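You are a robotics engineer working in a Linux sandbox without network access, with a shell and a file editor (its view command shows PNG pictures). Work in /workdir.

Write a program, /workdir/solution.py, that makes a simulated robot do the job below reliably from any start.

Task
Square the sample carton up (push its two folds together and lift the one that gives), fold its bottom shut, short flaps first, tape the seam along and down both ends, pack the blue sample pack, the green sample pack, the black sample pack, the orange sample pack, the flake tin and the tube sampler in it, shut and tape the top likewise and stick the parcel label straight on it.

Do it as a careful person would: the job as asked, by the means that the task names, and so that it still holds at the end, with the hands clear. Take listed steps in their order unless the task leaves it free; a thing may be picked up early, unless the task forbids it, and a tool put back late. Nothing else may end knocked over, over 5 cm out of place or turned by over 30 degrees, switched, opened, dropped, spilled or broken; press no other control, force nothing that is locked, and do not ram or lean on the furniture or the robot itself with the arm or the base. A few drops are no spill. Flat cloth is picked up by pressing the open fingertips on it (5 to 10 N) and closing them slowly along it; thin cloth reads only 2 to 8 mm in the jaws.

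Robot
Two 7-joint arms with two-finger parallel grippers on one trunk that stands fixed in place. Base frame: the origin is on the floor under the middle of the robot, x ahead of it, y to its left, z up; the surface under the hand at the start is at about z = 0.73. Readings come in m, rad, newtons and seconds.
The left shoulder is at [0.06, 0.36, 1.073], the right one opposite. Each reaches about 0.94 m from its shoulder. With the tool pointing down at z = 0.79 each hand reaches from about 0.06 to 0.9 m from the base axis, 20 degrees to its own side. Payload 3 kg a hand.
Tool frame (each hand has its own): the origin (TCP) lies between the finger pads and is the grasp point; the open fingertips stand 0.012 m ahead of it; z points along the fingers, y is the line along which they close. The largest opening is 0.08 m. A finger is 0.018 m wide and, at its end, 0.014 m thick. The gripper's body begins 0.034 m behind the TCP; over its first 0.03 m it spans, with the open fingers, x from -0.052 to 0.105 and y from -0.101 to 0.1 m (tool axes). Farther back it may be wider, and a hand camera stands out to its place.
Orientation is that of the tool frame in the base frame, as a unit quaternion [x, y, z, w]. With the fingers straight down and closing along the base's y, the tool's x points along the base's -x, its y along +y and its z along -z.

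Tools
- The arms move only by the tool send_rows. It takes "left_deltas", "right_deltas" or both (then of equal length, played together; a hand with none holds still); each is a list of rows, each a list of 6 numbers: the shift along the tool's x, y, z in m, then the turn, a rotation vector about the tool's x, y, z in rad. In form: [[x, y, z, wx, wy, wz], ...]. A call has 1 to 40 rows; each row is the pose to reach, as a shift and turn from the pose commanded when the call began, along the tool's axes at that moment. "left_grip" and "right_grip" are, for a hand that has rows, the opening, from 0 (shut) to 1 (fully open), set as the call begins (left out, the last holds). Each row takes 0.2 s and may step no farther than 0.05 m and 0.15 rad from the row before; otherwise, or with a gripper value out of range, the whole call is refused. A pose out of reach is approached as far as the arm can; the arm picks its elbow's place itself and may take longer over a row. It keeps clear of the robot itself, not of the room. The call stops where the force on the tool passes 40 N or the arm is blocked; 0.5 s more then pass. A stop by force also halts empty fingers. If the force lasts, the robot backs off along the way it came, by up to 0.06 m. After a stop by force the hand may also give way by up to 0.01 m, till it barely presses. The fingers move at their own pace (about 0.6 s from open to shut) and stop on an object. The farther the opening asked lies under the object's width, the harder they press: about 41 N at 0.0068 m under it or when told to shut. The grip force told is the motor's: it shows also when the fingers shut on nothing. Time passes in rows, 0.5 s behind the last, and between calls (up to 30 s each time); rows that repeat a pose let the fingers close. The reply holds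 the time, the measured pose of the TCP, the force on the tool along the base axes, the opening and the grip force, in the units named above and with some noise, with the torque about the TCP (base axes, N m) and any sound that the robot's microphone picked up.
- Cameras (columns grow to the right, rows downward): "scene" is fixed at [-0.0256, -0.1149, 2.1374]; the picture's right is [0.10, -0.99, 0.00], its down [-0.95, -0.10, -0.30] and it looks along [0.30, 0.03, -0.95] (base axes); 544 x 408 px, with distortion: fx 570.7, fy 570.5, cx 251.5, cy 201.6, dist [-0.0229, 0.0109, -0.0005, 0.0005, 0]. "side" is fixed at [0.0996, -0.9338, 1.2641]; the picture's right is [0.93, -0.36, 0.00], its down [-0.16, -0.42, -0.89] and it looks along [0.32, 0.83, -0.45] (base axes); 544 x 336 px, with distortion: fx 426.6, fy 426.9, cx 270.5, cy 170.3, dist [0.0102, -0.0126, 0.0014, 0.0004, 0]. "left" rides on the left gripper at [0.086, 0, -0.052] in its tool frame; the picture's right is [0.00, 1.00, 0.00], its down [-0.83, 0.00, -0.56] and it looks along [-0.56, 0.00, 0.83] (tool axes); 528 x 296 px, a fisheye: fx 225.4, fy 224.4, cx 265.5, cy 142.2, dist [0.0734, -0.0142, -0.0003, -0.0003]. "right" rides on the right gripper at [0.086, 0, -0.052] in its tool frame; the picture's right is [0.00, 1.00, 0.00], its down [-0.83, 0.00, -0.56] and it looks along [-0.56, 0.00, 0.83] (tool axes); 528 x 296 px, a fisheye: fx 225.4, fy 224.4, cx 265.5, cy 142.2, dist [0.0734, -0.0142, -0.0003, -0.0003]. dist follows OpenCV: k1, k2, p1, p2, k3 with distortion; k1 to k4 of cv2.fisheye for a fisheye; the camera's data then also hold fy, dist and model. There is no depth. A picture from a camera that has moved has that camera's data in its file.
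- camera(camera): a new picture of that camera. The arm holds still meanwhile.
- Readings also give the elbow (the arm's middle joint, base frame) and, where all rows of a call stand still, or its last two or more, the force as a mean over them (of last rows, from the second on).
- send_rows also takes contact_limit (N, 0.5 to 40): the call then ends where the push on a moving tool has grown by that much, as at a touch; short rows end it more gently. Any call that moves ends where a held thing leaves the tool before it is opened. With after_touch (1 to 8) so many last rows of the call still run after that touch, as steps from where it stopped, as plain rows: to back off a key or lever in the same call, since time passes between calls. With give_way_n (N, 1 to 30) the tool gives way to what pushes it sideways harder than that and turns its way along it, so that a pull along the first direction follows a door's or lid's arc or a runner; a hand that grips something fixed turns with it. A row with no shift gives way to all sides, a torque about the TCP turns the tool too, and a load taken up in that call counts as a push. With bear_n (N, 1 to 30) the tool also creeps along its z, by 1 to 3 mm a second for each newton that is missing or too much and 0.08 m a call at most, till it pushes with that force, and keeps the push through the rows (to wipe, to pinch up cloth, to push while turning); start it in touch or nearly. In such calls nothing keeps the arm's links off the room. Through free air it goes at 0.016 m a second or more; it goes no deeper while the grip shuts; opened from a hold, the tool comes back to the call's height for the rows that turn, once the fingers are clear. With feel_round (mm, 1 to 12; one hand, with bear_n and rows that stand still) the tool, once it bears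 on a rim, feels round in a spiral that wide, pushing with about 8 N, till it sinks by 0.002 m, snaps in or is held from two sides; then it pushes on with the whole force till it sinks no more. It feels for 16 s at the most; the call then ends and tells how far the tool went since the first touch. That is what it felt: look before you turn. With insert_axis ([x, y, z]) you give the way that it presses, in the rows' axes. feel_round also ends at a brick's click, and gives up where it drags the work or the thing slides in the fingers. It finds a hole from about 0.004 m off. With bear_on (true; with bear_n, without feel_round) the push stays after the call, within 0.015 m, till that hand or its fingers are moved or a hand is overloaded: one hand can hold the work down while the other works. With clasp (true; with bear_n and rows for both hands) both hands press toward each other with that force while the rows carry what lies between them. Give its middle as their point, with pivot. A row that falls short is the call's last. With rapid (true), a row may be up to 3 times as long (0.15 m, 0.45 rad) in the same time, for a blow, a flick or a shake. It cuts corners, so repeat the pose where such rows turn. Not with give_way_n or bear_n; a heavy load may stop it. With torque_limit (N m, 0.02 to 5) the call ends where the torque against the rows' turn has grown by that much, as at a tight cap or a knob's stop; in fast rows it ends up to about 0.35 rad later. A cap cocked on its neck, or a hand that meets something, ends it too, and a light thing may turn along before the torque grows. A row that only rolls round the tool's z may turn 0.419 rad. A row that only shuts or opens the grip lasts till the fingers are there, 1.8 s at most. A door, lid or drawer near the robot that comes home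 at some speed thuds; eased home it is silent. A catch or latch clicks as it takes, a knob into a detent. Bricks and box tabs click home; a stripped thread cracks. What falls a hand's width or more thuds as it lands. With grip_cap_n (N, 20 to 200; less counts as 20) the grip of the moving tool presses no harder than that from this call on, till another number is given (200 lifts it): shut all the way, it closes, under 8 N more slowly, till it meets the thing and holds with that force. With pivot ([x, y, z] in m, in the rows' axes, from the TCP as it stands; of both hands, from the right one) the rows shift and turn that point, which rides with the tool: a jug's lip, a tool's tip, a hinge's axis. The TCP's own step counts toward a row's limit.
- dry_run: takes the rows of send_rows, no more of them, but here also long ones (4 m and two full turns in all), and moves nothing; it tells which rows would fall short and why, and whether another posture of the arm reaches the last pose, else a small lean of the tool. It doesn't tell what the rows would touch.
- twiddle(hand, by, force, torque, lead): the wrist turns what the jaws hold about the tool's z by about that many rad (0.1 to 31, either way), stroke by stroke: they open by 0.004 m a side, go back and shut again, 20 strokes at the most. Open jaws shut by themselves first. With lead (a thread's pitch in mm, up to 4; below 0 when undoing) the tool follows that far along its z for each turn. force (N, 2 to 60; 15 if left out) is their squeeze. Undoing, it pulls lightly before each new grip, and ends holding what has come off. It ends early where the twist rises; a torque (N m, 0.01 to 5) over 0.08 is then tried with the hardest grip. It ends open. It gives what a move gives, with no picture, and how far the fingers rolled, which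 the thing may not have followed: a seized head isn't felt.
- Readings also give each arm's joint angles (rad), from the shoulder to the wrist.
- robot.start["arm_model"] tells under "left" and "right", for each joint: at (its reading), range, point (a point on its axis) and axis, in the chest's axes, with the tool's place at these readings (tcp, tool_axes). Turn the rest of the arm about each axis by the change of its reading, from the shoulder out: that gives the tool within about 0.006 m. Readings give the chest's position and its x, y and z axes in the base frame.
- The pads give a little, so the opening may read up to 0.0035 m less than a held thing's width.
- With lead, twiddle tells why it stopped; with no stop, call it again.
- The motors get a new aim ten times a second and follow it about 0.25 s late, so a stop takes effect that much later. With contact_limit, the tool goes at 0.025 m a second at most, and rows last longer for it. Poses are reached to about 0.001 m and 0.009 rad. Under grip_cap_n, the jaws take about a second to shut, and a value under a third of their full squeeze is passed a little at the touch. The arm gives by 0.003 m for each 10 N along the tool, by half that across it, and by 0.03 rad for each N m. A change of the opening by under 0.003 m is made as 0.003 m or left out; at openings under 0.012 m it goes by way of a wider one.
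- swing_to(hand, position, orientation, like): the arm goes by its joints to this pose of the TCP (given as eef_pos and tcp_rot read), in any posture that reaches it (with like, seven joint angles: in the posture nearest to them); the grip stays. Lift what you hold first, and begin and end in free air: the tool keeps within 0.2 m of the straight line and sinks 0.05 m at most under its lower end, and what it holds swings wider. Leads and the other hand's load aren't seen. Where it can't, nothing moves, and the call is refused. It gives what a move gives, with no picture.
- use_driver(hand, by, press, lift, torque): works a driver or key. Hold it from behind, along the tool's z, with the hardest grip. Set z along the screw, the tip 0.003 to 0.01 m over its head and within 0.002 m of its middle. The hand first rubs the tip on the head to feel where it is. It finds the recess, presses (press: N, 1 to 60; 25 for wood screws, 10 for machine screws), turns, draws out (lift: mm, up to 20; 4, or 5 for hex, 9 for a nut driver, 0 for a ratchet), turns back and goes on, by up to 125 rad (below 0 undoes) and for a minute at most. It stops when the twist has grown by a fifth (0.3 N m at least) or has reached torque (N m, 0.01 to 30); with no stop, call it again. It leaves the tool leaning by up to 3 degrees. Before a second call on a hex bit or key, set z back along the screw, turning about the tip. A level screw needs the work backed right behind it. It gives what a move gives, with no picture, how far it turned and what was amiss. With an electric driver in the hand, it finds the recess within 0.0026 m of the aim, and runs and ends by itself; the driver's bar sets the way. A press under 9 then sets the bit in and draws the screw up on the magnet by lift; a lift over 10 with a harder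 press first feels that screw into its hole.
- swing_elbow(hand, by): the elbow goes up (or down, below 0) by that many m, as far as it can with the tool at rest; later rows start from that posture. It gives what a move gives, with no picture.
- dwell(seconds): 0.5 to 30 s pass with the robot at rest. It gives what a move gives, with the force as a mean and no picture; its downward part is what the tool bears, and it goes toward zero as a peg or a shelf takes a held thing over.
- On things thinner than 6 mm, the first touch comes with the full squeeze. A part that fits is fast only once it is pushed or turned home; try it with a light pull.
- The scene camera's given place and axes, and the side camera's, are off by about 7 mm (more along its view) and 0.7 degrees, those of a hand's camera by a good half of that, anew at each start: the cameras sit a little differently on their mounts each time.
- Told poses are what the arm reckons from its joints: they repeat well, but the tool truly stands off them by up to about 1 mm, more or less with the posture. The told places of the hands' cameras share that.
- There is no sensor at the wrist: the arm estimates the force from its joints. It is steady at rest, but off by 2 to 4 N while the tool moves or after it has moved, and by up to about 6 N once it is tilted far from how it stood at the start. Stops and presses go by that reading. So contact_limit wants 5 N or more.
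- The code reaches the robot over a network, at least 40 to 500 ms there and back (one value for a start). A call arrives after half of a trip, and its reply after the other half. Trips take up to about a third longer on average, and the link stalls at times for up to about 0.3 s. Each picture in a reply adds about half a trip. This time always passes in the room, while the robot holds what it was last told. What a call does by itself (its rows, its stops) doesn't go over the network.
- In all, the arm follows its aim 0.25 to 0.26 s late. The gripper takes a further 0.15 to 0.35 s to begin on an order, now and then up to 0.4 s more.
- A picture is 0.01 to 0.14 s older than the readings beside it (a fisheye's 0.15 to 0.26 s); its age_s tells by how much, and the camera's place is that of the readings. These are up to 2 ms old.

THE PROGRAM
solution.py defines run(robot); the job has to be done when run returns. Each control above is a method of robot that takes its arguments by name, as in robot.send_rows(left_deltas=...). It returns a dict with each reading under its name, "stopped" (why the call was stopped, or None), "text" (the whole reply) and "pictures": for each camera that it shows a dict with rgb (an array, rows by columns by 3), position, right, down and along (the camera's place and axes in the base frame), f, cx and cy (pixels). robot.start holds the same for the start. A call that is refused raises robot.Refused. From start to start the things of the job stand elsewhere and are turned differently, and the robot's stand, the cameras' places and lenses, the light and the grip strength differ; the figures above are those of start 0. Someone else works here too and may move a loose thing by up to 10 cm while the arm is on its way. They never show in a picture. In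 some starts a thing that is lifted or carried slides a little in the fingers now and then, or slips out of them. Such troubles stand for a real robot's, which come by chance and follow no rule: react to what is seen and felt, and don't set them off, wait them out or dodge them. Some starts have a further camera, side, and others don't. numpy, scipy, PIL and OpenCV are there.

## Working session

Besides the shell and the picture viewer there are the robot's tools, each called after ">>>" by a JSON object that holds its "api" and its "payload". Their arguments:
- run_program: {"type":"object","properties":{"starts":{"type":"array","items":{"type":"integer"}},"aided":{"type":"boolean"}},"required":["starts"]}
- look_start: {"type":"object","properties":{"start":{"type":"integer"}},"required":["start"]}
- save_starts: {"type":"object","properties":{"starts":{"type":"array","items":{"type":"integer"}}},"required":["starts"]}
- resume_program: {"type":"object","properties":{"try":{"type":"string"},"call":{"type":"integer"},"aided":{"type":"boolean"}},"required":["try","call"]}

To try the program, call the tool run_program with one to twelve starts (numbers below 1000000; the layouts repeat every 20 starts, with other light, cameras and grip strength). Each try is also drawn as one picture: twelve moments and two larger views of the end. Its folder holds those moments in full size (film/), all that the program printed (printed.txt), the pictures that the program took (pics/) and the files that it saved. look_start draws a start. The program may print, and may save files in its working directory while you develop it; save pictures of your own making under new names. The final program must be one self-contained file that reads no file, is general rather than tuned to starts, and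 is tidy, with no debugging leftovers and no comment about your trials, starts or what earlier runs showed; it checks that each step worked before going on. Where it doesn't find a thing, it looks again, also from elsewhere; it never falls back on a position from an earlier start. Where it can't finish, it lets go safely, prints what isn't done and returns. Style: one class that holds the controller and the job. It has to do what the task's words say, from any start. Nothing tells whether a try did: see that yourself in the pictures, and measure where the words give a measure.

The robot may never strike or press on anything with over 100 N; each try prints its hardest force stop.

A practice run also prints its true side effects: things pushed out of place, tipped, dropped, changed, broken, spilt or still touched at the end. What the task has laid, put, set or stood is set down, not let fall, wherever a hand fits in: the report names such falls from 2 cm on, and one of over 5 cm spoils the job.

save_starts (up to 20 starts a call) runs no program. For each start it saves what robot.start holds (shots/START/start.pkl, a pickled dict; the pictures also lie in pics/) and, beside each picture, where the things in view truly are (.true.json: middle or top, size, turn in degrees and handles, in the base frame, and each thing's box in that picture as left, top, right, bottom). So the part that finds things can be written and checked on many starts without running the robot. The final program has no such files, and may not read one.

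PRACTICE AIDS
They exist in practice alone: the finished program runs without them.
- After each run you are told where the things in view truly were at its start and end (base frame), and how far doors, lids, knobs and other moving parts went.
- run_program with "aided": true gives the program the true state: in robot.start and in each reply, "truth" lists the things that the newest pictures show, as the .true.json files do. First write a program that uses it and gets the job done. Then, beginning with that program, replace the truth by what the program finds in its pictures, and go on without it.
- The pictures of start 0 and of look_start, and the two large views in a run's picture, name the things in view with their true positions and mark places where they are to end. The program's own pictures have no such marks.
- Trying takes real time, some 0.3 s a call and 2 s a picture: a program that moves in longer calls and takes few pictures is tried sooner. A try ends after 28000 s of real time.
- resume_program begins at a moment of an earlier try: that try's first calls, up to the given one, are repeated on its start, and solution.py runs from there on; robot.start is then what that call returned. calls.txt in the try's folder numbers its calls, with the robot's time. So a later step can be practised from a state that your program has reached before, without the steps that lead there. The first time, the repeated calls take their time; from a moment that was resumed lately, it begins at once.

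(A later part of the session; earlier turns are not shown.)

```bash
cd /workdir; wc -l src/*; cat dev/build.py; cat src/p0_head.py
```

```text
   248 src/p0_head.py
   310 src/p0b_ways.py
   283 src/p1_move.py
   178 src/p2_see.py
   111 src/p3_find.py
   292 src/p4_job.py
   212 src/p4b_tape.py
   144 src/p4c_pack.py
    59 src/p6_run.py
  1837 total
#!/usr/bin/env python3
# build.py [-r TRY CALL] step step ...   (no steps: final program)
import sys,os,base64,py_compile
a=sys.argv[1:]; state=None
if a and a[0]=='-r':
    state=base64.b64encode(open('/workdir/runs/%s/state%03d.pkl'%(a[1],int(a[2])),'rb').read()).decode(); a=a[3:]
a=['job;'+'\n'+open(x[1:]).read() if x[0]=='@' else x for x in a]
src=''.join(open('/workdir/src/'+f).read() for f in sorted(os.listdir('/workdir/src')) if f.endswith('.py'))
src+=open('/workdir/dev/harness.py').read()+'\n\nMAXFAIL = '+os.environ.get('MF','3')+'\nSTEPS = %r\nSTATE = %r\n'%([s if '(' in s or s.startswith('job') else s+'()' for s in a],state)
open('/workdir/solution.py','w').write(src); py_compile.compile('/workdir/solution.py',doraise=True)
"""Set up, pack, tape and label the sample carton with two arms and their hand cameras."""
from contextlib import suppress
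from functools import partial
from itertools import pairwise, product
from operator import itemgetter

import cv2
import numpy as np
from scipy.spatial.transform import Rotation

X, Y, Z = np.eye(3)
HANDS = ('left', 'right')
OUTWARD = {'left': Y, 'right': -Y}
OTHER = {'left': 'right', 'right': 'left'}
SHOULDERS = {hand: (0.06, 0, 1.073) + OUTWARD[hand] * 0.36 for hand in HANDS}

# Sizes of the things of the job, in metres.
TABLE = 0.73
CLEAR = 1.08
LENGTH, WIDTH, WALL, FLAP, CARD = 0.23, 0.16, 0.101, 0.08, 0.0033
BOARD = (0.33, 0.22, 0.011)
FEEDER = 0.075
LABEL = (0.114, 0.076)
PACK = (0.103, 0.056, 0.023)

# The tape gun as it lies, from the middle of its handle (x forward, y toward its roll), and that point's height.
DISC, ROLLER, GRIP = np.array([[0.1305, 0.026, 0], [0.234, -0.033, 0], [0.062, 0, -0.002]])
GUN_LEVEL = 0.759
SEAT = (GRIP, np.diag([-1.0, 1, -1]))

# Ways to shift the gun a little, the least first, where the hand does not fit over its handle.
GUN_SHIFTS = 0.01 * np.array(sorted(((x, y, 0) for x in range(5) for y in range(-2, 5) if np.hypot(x, y) <= 4), key=np.linalg.norm))

# Heights over the table: the rim of the carton standing on its flaps and on its bottom, and where it is clasped.
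HIGH_RIM, LOW_RIM, CLASP = 0.1815, 0.104, 0.121
BITE = 0.012

# What is known of the carton: x, y, its turn and its corner's angle; once it stands, also its upper flaps' angles and its rim's height.
CORNER, LONG, SHORT, RIM = 3, slice(4, 8, 2), slice(5, 8, 2), 8

# Ways to slide the flat carton, the shortest first; where the fingers go at its folds, and its outline.
SLIDES = sorted(product(np.r_[-0.05:0.02:0.005, 0.02:0.09:0.02], np.arange(-6, 7) * 0.015, range(-30, 31, 10)),
                key=lambda slide: np.linalg.norm(np.multiply(slide, (1, 1, 0.002))))
FINGER_ROOM = np.r_[np.linspace((-0.137, -0.045, 0), (-0.137, 0.045, 0), 9), np.linspace((0.298, -0.016, 0), (0.298, 0.016, 0), 4)]
FLAT_ROOM = np.array([*FINGER_ROOM, *product(np.linspace(-0.112, 0.262, 20), np.linspace(-0.13, 0.13, 9), [0])])

# Round the standing carton: its walls, and the tips of its spread flaps.
FOOTPRINT = np.array([*product(np.linspace(-0.118, 0.118, 9), np.linspace(-0.083, 0.083, 7), [0])])
WINGS = np.array([*product((-0.115, 0.115), (-0.15, 0.15), [0]), *product((-0.185, 0.185), (-0.08, 0.08), [0])])

# Ways to lean on the carton: the turn from the seam, the lean and the camera's side.
FAR_END_HOLDS = [(180, 12, 1), (180, 12, -1), (180, 0, 1), (180, 0, -1), (180, 25, -1)]
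NEAR_END_HOLDS = list(product((90, 45), (25,), (1, -1)))
FOLDS = list(product((1, -1), (1, -1), HANDS))
LEGS = ('far end', 'seam', 'near end', 'cut')
LABEL_ROLLS, LABEL_ASIDE, LAYS = (0, 15, 30, 40), 0.04, list(product((1, -1), (-1, 1)))
PINCHES = list(product(HANDS[::-1], (0, 25, -25), (1, -1)))

# Colours as log(red / green), log(blue / green) and log(green), taken from those of the table top.
CARD_HUE, WHITE_HUE = (0.32, -0.19), (0.16, 0.06)
PAINTS = {'table': (0, 0, -0.1), 'card': (0.35, -0.17, 0), 'white': (0.18, 0.09, 0.55), 'blue': (-0.13, 0.56, -0.3),
          'green': (-0.36, -0.1, 0), 'black': (0.18, 0.14, -0.75), 'orange': (0.75, -0.55, 0), 'wine': (0.88, 0.14, -0.5)}

# The goods: name, size, the paint that marks each besides white, the least share of its top in this paint, and how far it is squeezed.
GOODS = (*((f'{paint} sample pack', PACK, paint, 0.25, 0.0035) for paint in ('blue', 'green', 'black', 'orange')),
         ('flake tin', (0.08, 0.056, 0.024), 'white', 0.7, 0.0035), ('tube sampler', (0.106, 0.045, 0.033), 'wine', 0.12, 0.002))

# Tool frame: the fingertips' lead over the TCP, the wrist's distance behind it, the hand camera's place and line of sight.
TIP, WRIST = 0.012, 0.207
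EYE, SIGHT = np.array([0.086, 0.0, -0.052]), np.array([-0.56, 0.0, 0.828])

# Balls that fill the held gun and the hand (place in the tool frame, radius) and the forearm (back from the wrist, inward, radius).
HAND_BALLS = np.array([[-0.08, 0.026, 0, 0.06], [-0.175, -0.02, 0, 0.04], [0.08, 0, 0, 0.025]]
                      + [[0, y, -0.057, 0.023] for y in np.linspace(-0.08, 0.08, 7)]
                      + [[0, y, -0.085, 0.028] for y in np.linspace(-0.072, 0.072, 5)]
                      + [[-0.033, 0, -0.066, 0.022], [0.092, 0, -0.069, 0.022], [0, 0, -0.14, 0.048], [0, 0, -0.19, 0.05],
                         [0, 0, -0.24, 0.052]])
ARM_BALLS = np.array([[0, 0, 0.062], [0, 0.075, 0.052], [0.07, 0.085, 0.05], [0.13, 0.06, 0.055], [0.2, 0.02, 0.085],
                      [0.28, 0, 0.085]])
LADEN = np.r_[HAND_BALLS[:, 3], ARM_BALLS[:, 2], 0.07, 0.095]
BARE = np.r_[-1, -1, -1, LADEN[3:]]
BOWS = np.array([0 * Z, Z, -X, X, Y, -Y, Z - X, Z + X, -1.5 * X]) * 0.15
SEEDS = np.array([[0, 0.2, 0, 2.2, twist, 1, roll] for twist in (-1.5, 0, 1.5) for roll in (-2.6, -0.8, 1)])


def vec(*values):
    return np.array(values, float)


def unit(v):
    return v / np.linalg.norm(v, axis=-1, keepdims=True)


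def heading(degrees):
    return vec(np.cos(np.radians(degrees)), np.sin(np.radians(degrees)), 0)


def wrap(angle, period=360):
    return (angle + period / 2) % period - period / 2


def spin(axis, degrees):
    return Rotation.from_rotvec(unit(axis) * np.radians(degrees)).as_matrix()


def rotvec(matrix):
    return Rotation.from_matrix(matrix).as_rotvec()


def frame(z, x):
    """Axes with the given z, and x as near to the given one as can be."""
    z = unit(z)
    x = unit(x - z * (x @ z))
    return np.column_stack([x, np.cross(z, x), z])


def lean(toward, degrees, camera):
    """A tool that points down, its wrist leaning to one side, its camera on the given side."""
    angle = np.radians(degrees)
    return frame(-Z * np.cos(angle) - toward * np.sin(angle), camera)


def at_tips(point, axes):
    return point - axes[:, 2] * TIP, axes


def shifted(pose, shift):
    return pose[0] + shift, pose[1]


def carried(pose, pivot, turn, shift):
    """A pose that is turned about a point and then shifted."""
    return pivot + shift + turn @ (pose[0] - pivot), turn @ pose[1]


def raised(hand, pose, *heights):
    """Poses so much higher, and so much farther out that the wrist keeps its distance from the shoulder."""
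    way = []
    for height in heights:
        wrist = pose[0] + Z * height - pose[1][:, 2] * WRIST - SHOULDERS[hand]
        lack = np.sqrt(max(0.325 ** 2 - wrist[2] ** 2, 0)) - np.hypot(*wrist[:2])
        way.append(shifted(pose, Z * height + unit(wrist * (1, 1, 0)) * np.clip(lack, 0, max(height, 0) / 2)))
    return way


def filled(plan, step, turn):
    """A plan with so many poses put in between that no hand steps or turns by more than given."""
    rows = {hand: [] for hand in plan}
    for starts, ends in pairwise(zip(*plan.values())):
        legs = [(end[0] - start[0], rotvec(end[1] @ start[1].T)) for start, end in zip(starts, ends)]
        count = 1 + int(max(max(np.linalg.norm(shift) / step, np.linalg.norm(twist) / turn) for shift, twist in legs))
        for hand, start, (shift, twist) in zip(plan, starts, legs):
            rows[hand] += [carried(start, start[0], Rotation.from_rotvec(twist * part).as_matrix(), shift * part)
                           for part in np.arange(1, count + 1) / count]
    return rows


def portion(plan, first, last=None):
    return {hand: way[first:last] for hand, way in plan.items()}


def joined(*plans):
    return {hand: [pose for plan in plans for pose in plan[hand]] for hand in plans[0]}


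def viewpoint(target, azimuth, tilt, distance):
    """A hand whose camera looks at the target from one side; at a tilt of -34 it looks straight down."""
    axes = lean(heading(azimuth), tilt, heading(azimuth))
    return target - axes @ (SIGHT * distance + EYE), axes


def axes_at(place, height):
    """The point at a height over a place (x, y, turn), and the directions along and across it."""
    return vec(*place[:2], TABLE + height), heading(place[2]), heading(place[2] + 90)


def placed(points, place):
    """Points round a thing that lies at a place, just so high over the table that they meet what stands on it."""
    return vec(*place[:2], TABLE + 0.024) + points @ spin(Z, -place[2])


def block(middle, axes, size):
    """A box as five rows: its middle, its three axes and its half sizes."""
    return np.array([middle, *axes, np.asarray(size) / 2])


def level_block(x, y, yaw, foot, size):
    along = heading(yaw)
    return block(vec(x, y, foot + size[2] / 2), (along, np.cross(Z, along), Z), size)


def carton_blocks(middle, along, across, up, corner, upper, lower):
    """The walls and flaps of the carton. Flap angles go round from the long side at -across."""
    slant = along * np.cos(np.radians(corner)) + across * np.sin(np.radians(corner))
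    square = across * np.cos(np.radians(corner)) - along * np.sin(np.radians(corner))
    sides = ((along, -across, -slant * WIDTH, LENGTH), (slant, -square, along * LENGTH, WIDTH),
             (along, across, slant * WIDTH, LENGTH), (slant, square, -along * LENGTH, WIDTH))
    blocks = []
    for (run, out, offset, length), *angles in zip(sides, upper, lower):
        centre = middle + offset / 2
        blocks.append(block(centre + out * CARD / 2, (run, out, up), (length + CARD, CARD, WALL)))
        hinge = WALL / 2 - (CARD if length == WIDTH else 0)
        for end, angle in zip((up, -up), np.radians(angles)):
            reach = end * np.cos(angle) - out * np.sin(angle)
            face = out * np.cos(angle) + end * np.sin(angle)
            blocks.append(block(centre + end * hinge + reach * FLAP / 2 + face * CARD / 2,
                                (run, face, reach), (length - CARD, CARD, FLAP)))
    return np.array(blocks)


def carton_shape(x, y, yaw, corner, *standing):
    """The carton lying on its long wall, whose middle is at x, y, or standing there."""
    along, across, angle = heading(yaw), heading(yaw + 90), np.radians(corner)
    if standing:
        *flaps, rim = standing
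        return carton_blocks(vec(x, y, TABLE + rim - WALL / 2), along, across, Z, corner, flaps, [90 * (rim < WALL + FLAP / 2)] * 4)
    middle = vec(x, y, TABLE + CARD) + (along * np.cos(angle) + Z * np.sin(angle)) * WIDTH / 2
    return carton_blocks(middle, along, Z, across, corner, [0] * 4, [0] * 4)


def flat_blocks(foot, size):
    """The shape of a box of this size that lies at x, y with some turn."""
    return lambda x, y, yaw: level_block(x, y, yaw, foot, size)[None]


def gun_blocks(x, y, yaw):
    """The red parts of the tape gun as it lies: its handle, and the disc at x, y on its roll."""
    handle = vec(x, y, 0) - spin(Z, yaw) @ (DISC - (0.007, 0, 0))
    return np.array([level_block(*handle[:2], yaw, GUN_LEVEL - 0.013, (0.1265, 0.0217, 0.026))]
                    + [level_block(x, y, turn, GUN_LEVEL + 0.021, (0.07, 0.0139, 0.002)) for turn in np.arange(8) * 22.5])


def leaflet_blocks(x, y, yaw, depth=0.002):
    """The leaflet, which leans back from its foot at x, y, and so much of the room behind it."""
    up = Z * np.cos(np.radians(27)) + heading(yaw) * np.sin(np.radians(27))
    back = np.cross(heading(yaw + 90), up)
    return block(vec(x, y, TABLE) + up * 0.1485 + back * depth / 2, (heading(yaw + 90), back, up), (0.42, depth, 0.297))[None]


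def meets(eye, rays, blocks):
    """Which of the rays from the eye meet any of the blocks."""
    start = np.einsum('bij,bj->bi', blocks[:, 1:4], eye - blocks[:, 0])
    step = np.einsum('bij,nj->nbi', blocks[:, 1:4], rays) + 1e-12
    one, other = (-blocks[:, 4] - start) / step, (blocks[:, 4] - start) / step
    enter, leave = np.minimum(one, other).max(2), np.maximum(one, other).min(2)
    return ((enter < leave) & (leave > 0)).any(1)
```

```bash
cd /workdir; cat src/p0b_ways.py src/p1_move.py
```

```text
def slid(lying, ahead, aside, turn):
    """The flat carton when its middle is shifted along its own axes, and it is turned about that."""
    shift = spin(Z, lying[2]) @ (WIDTH / 2 + ahead, aside, 0) - heading(lying[2] + turn) * WIDTH / 2
    return lying + (*shift[:2], turn, 0)


def drag_plan(lying, goal, turn):
    """Both hands come down on the flat carton, on a line that is turned so far from its length, and slide it to the goal."""
    def hands(place, *heights):
        top = vec(*place[:2], TABLE + 0.012) + heading(place[2]) * WIDTH / 2
        return astride(top, heading(place[2] + turn), [(0.1, height, 5) for height in heights])

    return joined(hands(lying, 0.1 + WIDTH * np.sin(np.radians(lying[CORNER])), 0.008), *(hands(place, 0.008) for place in np.linspace(lying, goal, 4)[1:]), hands(goal, 0.06))


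def squaring_plan(lying, pusher, tilt):
    """One hand stands at the fold that stays. The other pushes the fold that gives, and lifts it on its arc.

    Both lean a little at first, to push on the layers of card that make the carton open. Later the steep wall
    rolls on the body of the hand that stands, which rises with it and moves the carton on. In the last two poses
    that hand takes over on the upper wall, leaning away from the other arm.
    """
    root, along, across = axes_at(lying, 0)
    angles = np.array([lying[CORNER]] * 3 + [angle for angle in (10, 20, 30, 40, 50, 60, 70, 80, 86, 92) if angle > lying[CORNER] + 3])
    sine, cosine = np.sin(np.radians(angles)), np.cos(np.radians(angles))
    hinge = np.maximum(0.008, 0.052 + CARD * sine - 0.075 * cosine)
    stop, over = -LENGTH / 2 - 0.005 - hinge[0], np.r_[0.025, 0 * angles[1:]]
    press = np.r_[0, 0, np.interp(angles[2:], (2, 10, 30, 65, 93), (0.01, 0.009, 0.002, 0.004, 0.003))]
    aheads = stop + hinge + LENGTH + WIDTH * cosine + 0.009 + CARD * sine - press + np.r_[0.0105, 0.0105, 0 * angles[2:]]
    heights = WIDTH * sine - np.interp(angles, (70, 92), (0, 0.003)) + over
    lifts, parts = np.maximum(0.075 * sine - 0.061, 0) + over + 0.001, np.interp(angles, (20, 45), (1, 0))
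    pushing = [at_tips(root + along * ahead + Z * height, spin(across, -11 * part) @ lean(across, tilt * part, along))
               for ahead, height, part in zip(aheads, heights, parts)]
    standing = [at_tips(root + along * (stop + push) + Z * lift, lean(-along, 5 * part, -along)) for push, lift, part in zip(press, lifts, parts)]
    apart = spin(along, 15 * round(along[0]) * OUTWARD[pusher][1])
    top = at_tips(root + along * (aheads[-1] - 0.125) + Z * (WIDTH + 2 * CARD + 0.003), apart @ lean(-along, 15, -along))
    ways = pushing + [shifted(pushing[-1], Z * -0.044), shifted(pushing[-1], Z * 0.09 + along * 0.06)], standing + [top, shifted(top, -along * 0.09 - Z * 0.045)]
    return {hand: raised(hand, way[0], 0.095) + way for hand, way in zip((pusher, OTHER[pusher]), ways)}


def beside(rim, out, points, aside=0):
    """A hand at one side of the carton: its tips' distance from the middle, their height over the rim, its lean."""
    return [at_tips(rim + out * reach + Z * height, spin(out, aside) @ lean(out, tilt, out)) for reach, height, tilt in points]


def astride(rim, out, points, apart=0):
    """Both hands at facing sides. Where one is behind the other, they lean apart by up to so many degrees."""
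    return {hand: beside(rim, out * side, points, -apart * out[0]) for hand, side in zip(HANDS, (1, -1))}


def spreading(half):
    """Points that bend a flap outward from within, and the one to leave by."""
    steps = ((-0.025, 0.11), (-0.025, 0.062), (0.01, 0.055), (0.035, 0.04), (0.05, 0.02), (0.055, 0), (0.05, -0.01))
    return [(half + reach, height, 20) for reach, height in steps], [(half + 0.05, 0.13, 20)]


def closing(half, outside, tilt):
    """Points that push a flap upright from outside and then fold it flat."""
    points = [(half + outside, 0.12, 5)] + [(half + reach, np.interp(reach, (0.035, 0.06, 0.088), (0.062, 0.05, 0.03)), 5)
                                            for reach in np.minimum(outside, (0.088, 0.06, 0.035))]
    for angle, radius in ((0, 0.061), (15, 0.06), (30, 0.06), (45, 0.053), (60, 0.045), (75, 0.045), (94, 0.045)):
        sine, cosine = np.sin(np.radians(angle)), np.cos(np.radians(angle))
        points.append((half - radius * sine + 0.013 * cosine, 0.004 + radius * cosine + 0.006 * sine, np.clip(angle, 5, tilt)))
    return points


# Works of both hands astride the carton: at which flaps, their opening, their points and the points to leave by.
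SPREAD_LONG, SPREAD_SHORT = (LONG, 0.048, *spreading(WIDTH / 2)), (SHORT, 0.048, *spreading(LENGTH / 2))
FOLD_SHORT = (SHORT, 0.048, closing(LENGTH / 2, 0.028, 15) + [(0.074, -0.034, 15)], [(0.08, 0.02, 15), (0.15, 0.13, 10)])
FOLD_LONG = (LONG, 0, closing(WIDTH / 2, 0.088, 30), [(0.05, 0.05, 30), (0.1, 0.14, 30)])

# The works by which the carton is slid: they press on its long flaps, where these are spread or else on top.
OPEN_HOLDS = [(LONG, 0.048, [(0.13, height, 10) for height in (0.1, 0.05, -0.01)], [(0.13, 0.1, 10)])]
TOP_HOLDS = [(SHORT, 0.072, [(0.085, height, 15) for height in (0.12, 0.065, 0.001)], [(0.085, 0.1, 15)]),
             (LONG, 0, [(0.09, 0.12, 20), (0.066, 0.055, 20), (0.05, 0.018, 20), (0.047, 0.002, 20)], [(0.06, 0.06, 20), (0.1, 0.13, 20)])]


def work_plan(rim, places, work, flip):
    """Both hands do a work on the carton at the first place, slide it through the others, and leave it."""
    flaps, opening, points, leave = work
    stages = [(places[0], points), *((place, points[-1:]) for place in places[1:]), (places[-1], leave)]
    return joined(*(astride(vec(*place[:2], TABLE + rim), heading(place[2] + flip + 90 * (flaps is LONG)), points, 0 if opening else 10)
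                    for place, points in stages))


def work_plans(rim, places, *works):
    return [work_plan(rim, places, work, flip) for work in works for flip in (0, 180)]


def slide_places(start, goal):
    return np.linspace(start[:3], (*goal[:2], start[2] + wrap(goal[2] - start[2], 180)), 5)


def long_flap_stages(rim, along, across, end, side, holder):
    """One hand, open, comes down on both short flaps while the other still keeps its own down by the hinge.

    That holder is tilted, to bear on the stack with the tin and spare the tube. The other hand then shuts the long
    flap that faces it, and the holder the one on its own side.
    Each stage is a hand, its way, its opening, the length of its steps and the force with which it then bears.
    """
    axes = spin(across, 8.5) @ lean(across * side, 15, across * side)
    along, across, helper = along * end, across * side, OTHER[holder]
    closers = [beside(rim, out, closing(WIDTH / 2, 0.088, 30)) for out in (across, -across)]
    hold = [at_tips(rim + along * ahead + across * 0.036 + Z * height, axes)
            for ahead, height in ((0.03, 0.11), (0.014, 0.068), (0.01, 0.03), (0.002, -0.008))]
    return [(helper, beside(rim - across * 0.02, -along, [(0.085, 0.014, 35), (0.098, 0.009, 40), (0.098, 0.005, 40)]), 0.048, 0.006, 0),
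            (holder, beside(rim, along, [(0.095, 0.06, 15), (0.11, 0.12, 0)]) + hold[:2], 0.08, 0.04, 0),
            (holder, hold[2:], 0.08, 0.008, 20),
            (helper, beside(rim, -along, [(0.13, 0.07, 40), (0.19, 0.12, 20)])
             + beside(rim, unit(-along - across), [(0.22, 0.12, 10)]) + closers[1][:2], 0.048, 0.04, 0),
            (helper, closers[1][2:], 0.048, 0.008, 18),
            (holder, [shifted(hold[-1], across * 0.04 + Z * 0.09)] + closers[0][:2], 0.048, 0.03, 0),
            (holder, closers[0][2:], 0.048, 0.008, 0)]


def short_flap_plan(rim, along, end, holder):
    return astride(rim, along * end * OUTWARD[holder][1], closing(LENGTH / 2, 0.088, 15) + [(0.074, -0.004, 15)])


def folding_plan(rim, along, across, end, side, holder):
    """The chief poses of both hands as they shut the top."""
    plan = {hand: way[:2] + way[5::3] for hand, way in short_flap_plan(rim, along, end, holder).items()}
    poses = {hand: way[-1] for hand, way in plan.items()}
    for hand, way, _, step, _ in long_flap_stages(rim, along, across, end, side, holder):
        for poses[hand] in way[::-3][::-1] if step < 0.02 else way:
            plan = {each: plan[each] + [pose] for each, pose in poses.items()}
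    return joined(plan, astride(rim, across * side * OUTWARD[holder][1], FOLD_LONG[3]))


def pressing(point, toward, tilt, camera):
    """A hand that comes down to press on a point, leaning to one side, with its camera on that side (1) or not (-1)."""
    return [at_tips(point + Z * height, lean(toward, tilt, toward * camera)) for height in (0.1, 0.008)]


def gun_grip(place, seat=SEAT):
    """The hand on the tape gun that lies with its disc at x, y and some turn."""
    turn = spin(Z, place[2])
    return vec(*place[:2], GUN_LEVEL) + turn @ (seat[0] - DISC), turn @ seat[1]


def gun_taking(place):
    """The hand comes down behind the gun's roll and moves up to it, where it bears the gun's weight best."""
    return [shifted(gun_grip(place), Z * height - heading(place[2]) * back) for height, back in ((0.042, 0.009), (0, 0.009), (0, 0))]


def gun_nip(place, pitch, height=0):
    """The fingertips on just the top of the gun's handle, the hand leaning forward."""
    forward = heading(place[2])
    return at_tips(gun_grip(place)[0] - forward * 0.02 + Z * (0.007 + height), lean(forward, pitch, -forward))


def stroke(rim, along, points, seat=SEAT):
    """The right hand with the tape gun: the roller's place along the seam, its height over the rim, the gun's pitch."""
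    way = []
    for ahead, height, pitch in points:
        gun = spin(np.cross(Z, along), pitch) @ np.column_stack([along, Z, np.cross(along, Z)])
        way.append((rim + along * ahead + Z * height + gun @ (seat[0] - ROLLER), gun @ seat[1]))
    return way


def rolling(*contacts):
    """Points of a stroke at which the roller presses on the carton. The wrist gives mostly across the gun."""
    points = []
    for ahead, height, normal, pitch, force in contacts:
        out, soft = heading(normal)[:2], heading(80 - pitch)[:2]
        points.append((*vec(ahead, height) + out * (0.0125 - 0.00025 * force) - soft * (soft @ out) * 0.00115 * force, pitch))
    return points


END = LENGTH / 2 + CARD
FAR_END = [(0.15, 0.1, 85), (0.152, -0.058, 90)] + rolling(
    (END, -0.058, 0, 90, 7), (END, -0.004, 0, 89, 7), (END - 0.001, 0, 30, 87, 7), (END - 0.003, 0.002, 60, 85, 9),
    (END - 0.005, CARD, 90, 82, 11), (0.075, CARD, 90, 72, 12))
SEAM = rolling((0.02, CARD, 90, 55, 11), (-0.09, CARD, 90, 42, 9))
NEAR_END = (rolling((0.005 - END, CARD, 90, 40, 8), (0.003 - END, 0.002, 120, 38, 3)) + [(-0.134, 0.003, 37), (-0.137, -0.008, 36)]
            + rolling((-END, -0.008, 180, 36, 7), (-END, -0.06, 180, 40, 8)))
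CUT = rolling(*((-END, -0.06, 180, pitch, 6) for pitch in (47, 50, 53, 56)))
GUN_AWAY = [(-0.16, -0.05, 48), (-0.16, 0.1, 55)]
WHOLE_STROKE = [*FAR_END[:2], FAR_END[-1], NEAR_END[-1], CUT[1], *GUN_AWAY]


def leaving(pose, away):
    """The left hand rises off the carton and goes aside."""
    return [shifted(pose, shift) for shift in (Z * 0.03, Z * 0.08 + away * 0.08, Z * 0.15 + Y * 0.2)]


def far_end_plan(rim, along, turn, tilt, camera):
    """The left hand comes down on the near end and leaves again, while the gun goes up the far end."""
    high, low = pressing(rim - along * 0.075, spin(Z, turn) @ along, tilt, camera)
    return {'left': [high, low, low, low, *leaving(low, np.cross(Z, along) - along * 0.7)[1:]],
            'right': stroke(rim, along, itemgetter(0, 1, 4, 7, 7, 7)(FAR_END))}


def near_end_plan(rim, along, turn, tilt, camera):
    """The left hand comes down on the far end and leaves again, while the gun goes down the near end."""
    high, low = pressing(rim + along * 0.07 + np.cross(Z, along) * 0.035, spin(Z, turn) @ along, tilt, camera)
    return {'left': [high, low, low, low, *leaving(low, np.cross(Z, along))[1:]],
            'right': stroke(rim, along, [SEAM[-1], SEAM[-1], NEAR_END[-1], CUT[1], GUN_AWAY[1], GUN_AWAY[1]])}


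def clasp_pose(point, out, up, tilt):
    """A hand whose open fingertips stand on the wall that faces out, leaning about their edge toward up."""
    axes = frame(-out * np.cos(np.radians(tilt)) - up * np.sin(np.radians(tilt)), -up)
    edge = 0.009 * np.sign(tilt)
    return point + up * edge - axes @ vec(-edge, 0, TIP), axes


def turn_over_plan(foot, out):
    """Both hands clasp the carton between its long walls, the left at out, and roll it over."""
    steps = [(0, CLASP + 0.1, 0.04), (0, CLASP, 0.025), (0, CLASP, 0.008), (0, CLASP, 0)]
    for angle in range(0, 181, 15):
        cosine, sine = np.cos(np.radians(angle)), np.sin(np.radians(angle))
        lowest = max(CLASP * cosine, (CLASP - WALL - FLAP) * cosine) + END * sine
        steps.append((angle, max(lowest + 0.02, 0.19 * min(angle, 180 - angle, 60) / 60), 0))
    steps += [(180, WALL + FLAP + CARD - CLASP + lift, gap) for lift, gap in ((0, 0), (0, 0.025), (0.16, 0.04))]
    return {hand: [clasp_pose(foot + Z * height + out * (WIDTH / 2 + CARD + gap) * side, out * side, spin(out, angle) @ Z,
                              np.interp(angle, (30, 150), (10, -13)))
                   for angle, height, gap in steps] for hand, side in zip(HANDS, (1, -1))}


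def stand_up_plan(lying, goal, hand, slant, camera, flip=0):
    """A hand pinches the lying carton by its upper bottom flap, tips it upright and sets it down at the goal."""
    run, foot = heading(lying[2]), vec(*goal[:2], TABLE)
    axis, corner = np.cross(Z, run), np.radians(lying[3])
    middle = vec(*lying[:2], TABLE + CARD) + (run * np.cos(corner) + Z * np.sin(corner)) * WIDTH / 2
    tip = 2 * middle - vec(*lying[:2], TABLE + CARD / 2) - axis * (WALL / 2 + FLAP)
    pinch = (tip + axis * 0.013, frame(spin(Z, slant) @ axis, run * camera))
    yaw = wrap(goal[2] - lying[2] + flip)
    way = [shifted(pinch, -axis * 0.035 + Z * 0.1), shifted(pinch, -axis * 0.035), pinch]
    for tipped, height, part in ((0, 0.11, 0), (30, 0.17, 0), (60, 0.19, 0.2), (90, 0.18, 0.5), (90, 0.16, 1), (90, 0.1315, 1)):
        place = middle + (foot - middle) * part
        way.append(carried(pinch, middle, spin(Z, yaw * part) @ spin(run, -tipped), vec(*place[:2], TABLE + height) - middle))
    return {hand: way}


def gripping(point, camera):
    """A hand over one of the goods, its camera raised so far that it clears the carton's wall later."""
    return at_tips(point, lean(-camera, 20, camera))


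def packing_way(place, index, side):
    """A hand lowers one of the goods on its stack, leaning so that it clears that end of the carton.

    The two stacks grow by turns. Over the second the hand leans less, to clear the first.
    """
    (_, width, height), second, (foot, along, across) = GOODS[index][1], index % 2, axes_at(place, 0)
    out, camera, level = along * (1 - 2 * second), across * side, 2 * CARD + PACK[2] * (index // 2)
    tilt = spin(np.cross(out, Z), 20 if second else 24)
< truncated lines 249-350 >
...reply

    # ------------------------------------------------------------------ planning

    def forward(self, hand, postures):
        """For each posture: the tool's place and axes, and a point on each joint's axis with that axis."""
        arm = self.arms[hand]
        turn, shift, points, lines = np.tile(np.eye(3), (len(postures), 1, 1)), np.zeros((len(postures), 3)), [], []
        for point, axis, angle in zip(arm['point'], arm['axis'], (postures - arm['at']).T[..., None, None]):
            cross = np.cross(np.eye(3), axis)
            points.append(turn @ point + shift)
            lines.append(turn @ axis)
            turn = turn @ (np.eye(3) + np.sin(angle) * cross + (1 - np.cos(angle)) * (cross @ cross))
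            shift = points[-1] - turn @ point
        return turn @ arm['tcp'] + shift, turn @ arm['tool'], np.stack(points, 1), np.stack(lines, 1)

    def solve(self, hand, places, axes, postures, lift):
        """The postures that the given ones pass into at these poses, with the elbows lifted or not, and whether they reach them."""
        low, high = self.arms[hand]['range'].T
        for remaining in range(30 if lift else 9, 0, -1):
            at, turned, points, lines = self.forward(hand, postures)
            miss = np.c_[places - at, 0.15 * np.cross(turned, axes, axis=1).sum(2)]
            if not lift and np.abs(miss).max() < 0.001:
                break
            slopes = np.concatenate([np.cross(lines, at[:, None] - points), 0.3 * lines], 2)
            ease = -0.3 * ((2 * postures - low - high) / (high - low)) ** 7
            ease[:, :3] += np.cross(lines[:, :3], points[:, 3:4] - points[:, :3])[..., 2]
            ease *= lift and remaining > 3
            for _ in range(2):
                rest = miss[..., None] - slopes.transpose(0, 2, 1) @ ease[..., None]
                change = ease + (slopes @ np.linalg.solve(slopes.transpose(0, 2, 1) @ slopes + 1e-4 * np.eye(6), rest))[..., 0]
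                stuck = np.where(change > 0, postures >= high, postures <= low)
                slopes[stuck] = 0
                if not stuck.any():
                    break
            postures = np.clip(postures + change / np.maximum(np.abs(change).max(1, keepdims=True) / 0.4, 1), low, high)
        return postures, (np.linalg.norm(miss, axis=1) < 0.002) & ((turned * axes).sum((1, 2)) > 2.9)

    def freedom(self, hand, postures):
        """How far from awkward the postures are: 0 at worst, 1 is plenty. Other joints make up for one at its end, but not for the elbow."""
        low, high = self.arms[hand]['range'].T
        _, _, upper_roll, elbow, _, wrist, _ = postures.T
        return np.minimum.reduce([np.clip(np.minimum(postures - low, high - postures).min(1) / 0.3, 0.3, 1), (high[3] - elbow) / 0.3,
                                  (elbow - 0.65) / 0.3, (wrist + 0.1) / 0.5, (2.2 - np.abs(upper_roll)) / 0.8])

    def balls(self, hand, postures):
        """Middles of the balls that fill the hand and the arm; the last is the elbow."""
        at, turned, points, lines = self.forward(hand, postures)
        forearm = lines[:, 4] * np.sign(((points[:, 4] - points[:, 3]) * lines[:, 4]).sum(1, keepdims=True))
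        links = [points[:, 5] - forearm * back - lines[:, 5] * inward * OUTWARD[hand][1] for back, inward, _ in ARM_BALLS]
        links += [points[:, 2] * 0.6 + points[:, 1] * 0.4, points[:, 3]]
        return np.concatenate([at[:, None] + HAND_BALLS[:, :3] @ turned.transpose(0, 2, 1), np.stack(links, 1)], 1)

    def radii(self, hand, laden=False):
        return LADEN if hand == 'right' and (laden or self.held.get(hand) == 'gun') else BARE

    def clearance(self, points):
        """How far each point is from the nearest of the things that stand around."""
        blocks = np.concatenate(list(self.things.values()))
        beyond = np.abs(np.einsum('bij,...bj->...bi', blocks[:, 1:4], points[..., None, :] - blocks[:, 0])) - blocks[:, 4]
        return np.linalg.norm(np.maximum(beyond, 0), axis=-1).min(-1)

    def rate(self, hand, ways, seeds, laden):
        """For each pose of each way of a hand, begun from the best of the seeds: the room left, the posture and the balls."""
        postures, rooms, tracks = [np.tile(seeds, (len(ways), 1))], [], []
        for poses in zip(*ways):
            places, axes = (np.repeat(part, len(seeds), 0) for part in zip(*poses))
            posture, reached = self.solve(hand, places, axes, postures[-1], seeds is SEEDS and not tracks)
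            postures.append(posture)
            tracks.append(self.balls(hand, posture))
            gap = (self.clearance(tracks[-1]) - self.radii(hand, laden)).min(1)
            rooms.append(np.minimum.reduce([np.where(reached, self.freedom(hand, posture), -2), gap / 0.03 + 0.3,
                                            (tracks[-1][:, -1, 2] - 1.05) / 0.1]))
        effort = np.abs(postures[1] - self.joints(hand)).sum(1)
        best = (np.min(rooms, 0) - 0.01 * effort).reshape(len(ways), -1).argmax(1) + np.arange(len(ways)) * len(seeds)
        return [np.array(each)[:, best] for each in (rooms, postures[1:], tracks)]

    def rate_plans(self, plans, starts=None, alone=False, laden=False):
        """The room that each pose of each plan leaves to joints' ends, things and the other arm, and the postures.

        A plan is a way for one hand or both. It begins near the postures given by starts(hand), or else in the best ones.
        """
        rooms, postures = [], {}
        tracks = {hand: self.balls(hand, self.joints(hand)[None])[None] for hand in HANDS}
        for hand in plans[0]:
            seeds = starts(hand)[None] if starts else SEEDS
            room, postures[hand], tracks[hand] = self.rate(hand, [plan[hand] for plan in plans], seeds, laden)
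            rooms.append(room)
        if not alone or len(postures) == 2:
            reach = self.radii('right', laden) + BARE[:, None]
            rooms.append([(np.linalg.norm(left[:, :, None] - right[:, None], axis=3) - reach).min((1, 2)) / 0.03 + 0.3
                          for left, right in zip(*np.broadcast_arrays(tracks['left'], tracks['right']))])
        return np.min(rooms, 0), postures

    def least_rooms(self, plans, **options):
        """The least room that each plan leaves. An idle hand is taken to go aside, unless it holds something."""
        room = np.zeros(len(plans))
        for hands in {frozenset(plan) for plan in plans}:
            alike = [index for index, plan in enumerate(plans) if set(plan) == hands]
            room[alike] = self.rate_plans([plans[index] for index in alike], alone=hands >= set(self.held), **options)[0].min(0)
        return room

    def rank(self, build, variants, enough=0.8, least=-0.5, **options):
        """The few variants whose plans leave most room; of those that leave enough, the first ones."""
        variants = list(variants)
        room = np.full(len(variants), -2.0)
        for first in range(0, len(variants), 32):
            if room.max() < enough:
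                room[first:first + 32] = self.least_rooms([build(*variant) for variant in variants[first:first + 32]], **options)
        if room.max(initial=-2) < least:
            raise RuntimeError('it is out of reach')
        order = np.argsort(0.1 * np.linspace(0, 1, len(room)) - np.minimum(room, enough))[:4]
        self.note('rank', variants[order[0]], room[order])
        return [variants[index] for index in order if room[index] >= min(0.4, room[order[0]])]

    # ------------------------------------------------------------------ moving

    def move(self, plan, grip=None, step=0.045, turn=0.14, rest=0, **options):
        """Take one hand or both through their poses. Tells whether a touch ended it."""
        rows = filled({hand: [self.aim[hand], *way, *way[-1:] * rest] for hand, way in plan.items()}, step, turn)
        grips = grip if isinstance(grip, dict) else dict.fromkeys(plan, grip)
        options.update({hand + '_grip': float(width / 0.08) for hand, width in grips.items() if width is not None})
        for first in range(0, len(rows[next(iter(plan))]), 40):
            for hand, way in portion(rows, first, first + 40).items():
                place, axes = self.aim[hand]
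                options[hand + '_deltas'] = [np.r_[(p - place) @ axes, rotvec(axes.T @ a)].tolist() for p, a in way]
            reply = self.call('send_rows', **options)
            stopped, short, missed = reply['stopped'] or '', 'out of reach' in reply['text'], 0
            for hand, way in portion(rows, first, first + 40).items():
                self.aim[hand] = self.pose(hand) if short or stopped or 'bear_n' in options else way[-1]
                missed = max(missed, np.linalg.norm(self.aim[hand][0] - way[-1][0]))
            if 'contact_limit' in options and 'the force on the tool' in stopped:
                return True
            self.held = {hand: thing for hand, thing in self.held.items() if f'({hand} hand): the held thing left' not in reply['text']}
            if stopped or short and missed > 0.01:
                raise RuntimeError(stopped or 'a pose was out of reach')
        return False

    def shift(self, hand, by, **options):
        return self.move({hand: [shifted(self.aim[hand], by)]}, **options)

    def squeeze(self, hand, width):
        self.move({hand: [self.aim[hand]]}, grip=width, rest=5)
        return self.opening(hand)

    def release(self, hand, width):
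        self.held.pop(hand, None)
        self.squeeze(hand, width)

    def bear(self, hand, force, within=0.022):
        """Press down with this force, on what must lie so near, and go on doing so."""
        start, axes = self.aim[hand]
        self.move({hand: [(start, axes)]}, rest=11, bear_n=force, bear_on=True, insert_axis=(-axes[2]).tolist())
        if np.linalg.norm(self.aim[hand][0] - start) > within:
            raise RuntimeError('the carton was not under the hand')

    def carry(self, plan, **options):
        """Go through a plan with the carton in the hands. After a trouble, take it back to where the plan began."""
        try:
            self.move(portion(plan, 1), **options)
        except self.troubles:
            place, axes = self.aim['right' if 'right' in plan else 'left']
            apart = [np.linalg.norm(p - place) + 0.1 * np.linalg.norm(a - axes) for p, a in plan.get('right') or plan['left']]
            self.move({hand: way[max(np.argmin(apart) - 1, 0)::-1] for hand, way in plan.items()}, **options)
            raise

    def swing(self, plan):
        """One hand after the other goes by its joints into the best posture for a plan, over its start if it can, and then there."""
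        for hand, best in self.rate_plans([plan], alone=True)[1].items():
            place, axes = plan[hand][0]
            ends = [vec(*place[:2], max(place[2], CLEAR - sunk)) + aside
                    for sunk in (-0.06, 0, 0.07, 0.14) for aside in (OUTWARD[hand] * 0.1, *BOWS / 2)]
            ways = [{hand: [(point, axes) for point in np.linspace(place, end, 7)]} for end in ends]
            rooms, postures = self.rate_plans(ways, lambda _: best[0, 0])
            self.rise(hand)
            for pick in np.argsort(0.005 * np.arange(len(ends)) - np.minimum(rooms[1:].min(0), 0.3) - np.minimum(rooms[-1], 0.5))[:6]:
                with suppress(self.robot.Refused):
                    self.call('swing_to', hand=hand, position=ends[pick].tolist(), like=postures[hand][-1, pick].tolist(),
                              orientation=Rotation.from_matrix(axes).as_quat().tolist())
                    break
            else:
                raise RuntimeError('the arm found no way')
            self.aim[hand] = self.pose(hand)
            self.move({hand: plan[hand][:1]})

    def lift_elbows(self, hands):
        """Elbows drift aside as the arms move; the plans count on their being up."""
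        for hand in hands:
            now, (place, axes) = self.joints(hand)[None], self.pose(hand)
            best = self.solve(hand, place[None], axes[None], now, True)[0]
            if abs(best - now)[0, 2] > 0.25:
                self.note('elbow', now, best)
                self.call('swing_elbow', hand=hand, by=0.004 + float(np.ptp(self.balls(hand, np.r_[now, best])[:, -1, 2])))
                self.note('elbow', self.joints(hand))

    def glide(self, plan, grip=None, spare=0.1):
        """Go to where a plan begins, straight or in a bow, if the way there and the plan leave nearly the room that they can."""
        self.lift_elbows(plan)
        straight = filled({hand: [self.aim[hand], way[0]] for hand, way in plan.items()}, 0.04, 0.13)
        count = max(map(len, straight.values()))
        bends = np.sin(np.linspace(0, np.pi, count + 1))
        routes = [{hand: [shifted(pose, bow * bend) for pose, bend in zip([self.aim[hand], *way], bends)]
                   for hand, way in straight.items()} for bow in BOWS]
        rooms = self.rate_plans([joined(route, filled(plan, 0.2, 0.5)) for route in routes], self.joints)[0]
        there = rooms[1:count + 1].min(0)
        good = ((there >= np.clip(rooms[[0, count]].min(0), -0.5, 0.4) - spare)
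                & (rooms[count:].min(0) >= min(0.4, self.rate_plans([plan], alone=True)[0].min()) - spare))
        if good.any():
            self.move(portion(routes[np.where(good, np.minimum(there, 0.4) - 0.01 * np.arange(len(BOWS)), -9).argmax()], 1), grip)
            self.lift_elbows(plan)
            self.aim.update({hand: self.pose(hand) for hand in plan})
        return good.any()

    def rise(self, hand):
        height = CLEAR - self.aim[hand][0][2]
        way = raised(hand, self.aim[hand], *np.linspace(0, height, 4))
        if height > 0.02 and not self.glide({hand: way[-1:]}):
            self.move({hand: way})

    def park(self, hand):
        home = {hand: [(vec(0.42, 0, 1.1) + OUTWARD[hand] * 0.5, frame(-Z, -X))]}
        if np.linalg.norm(self.aim[hand][0] - home[hand][0][0]) > 0.02:
            self.rise(hand)
            if not self.glide(home):
                self.swing(home)

    def approach(self, plan, grip=None, others=()):
        """Bring the hands through free air to where a plan begins, or one of the others if that spares a swing. Gives that plan."""
        for hand in set(HANDS) - {*plan, *self.held}:
            self.park(hand)
        for spare, choice in product((0.1, 0.35) if set(plan) & set(self.held) else (0.1,), (plan, *others)):
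            if set(choice) == set(plan) and self.glide(choice, grip, spare):
                return choice
        for hand in list(plan)[1:]:
            self.park(hand)
        self.swing(plan)
        self.move(portion(plan, 0, 1), grip)
        return plan

    def begin(self, build, variants, grip=None, **options):
        """Bring the hands to the start of one of the best variants of a plan. Gives that plan."""
        best, *others = (build(*variant) for variant in self.rank(build, variants, **options))
        return self.approach(best, grip, others)
```

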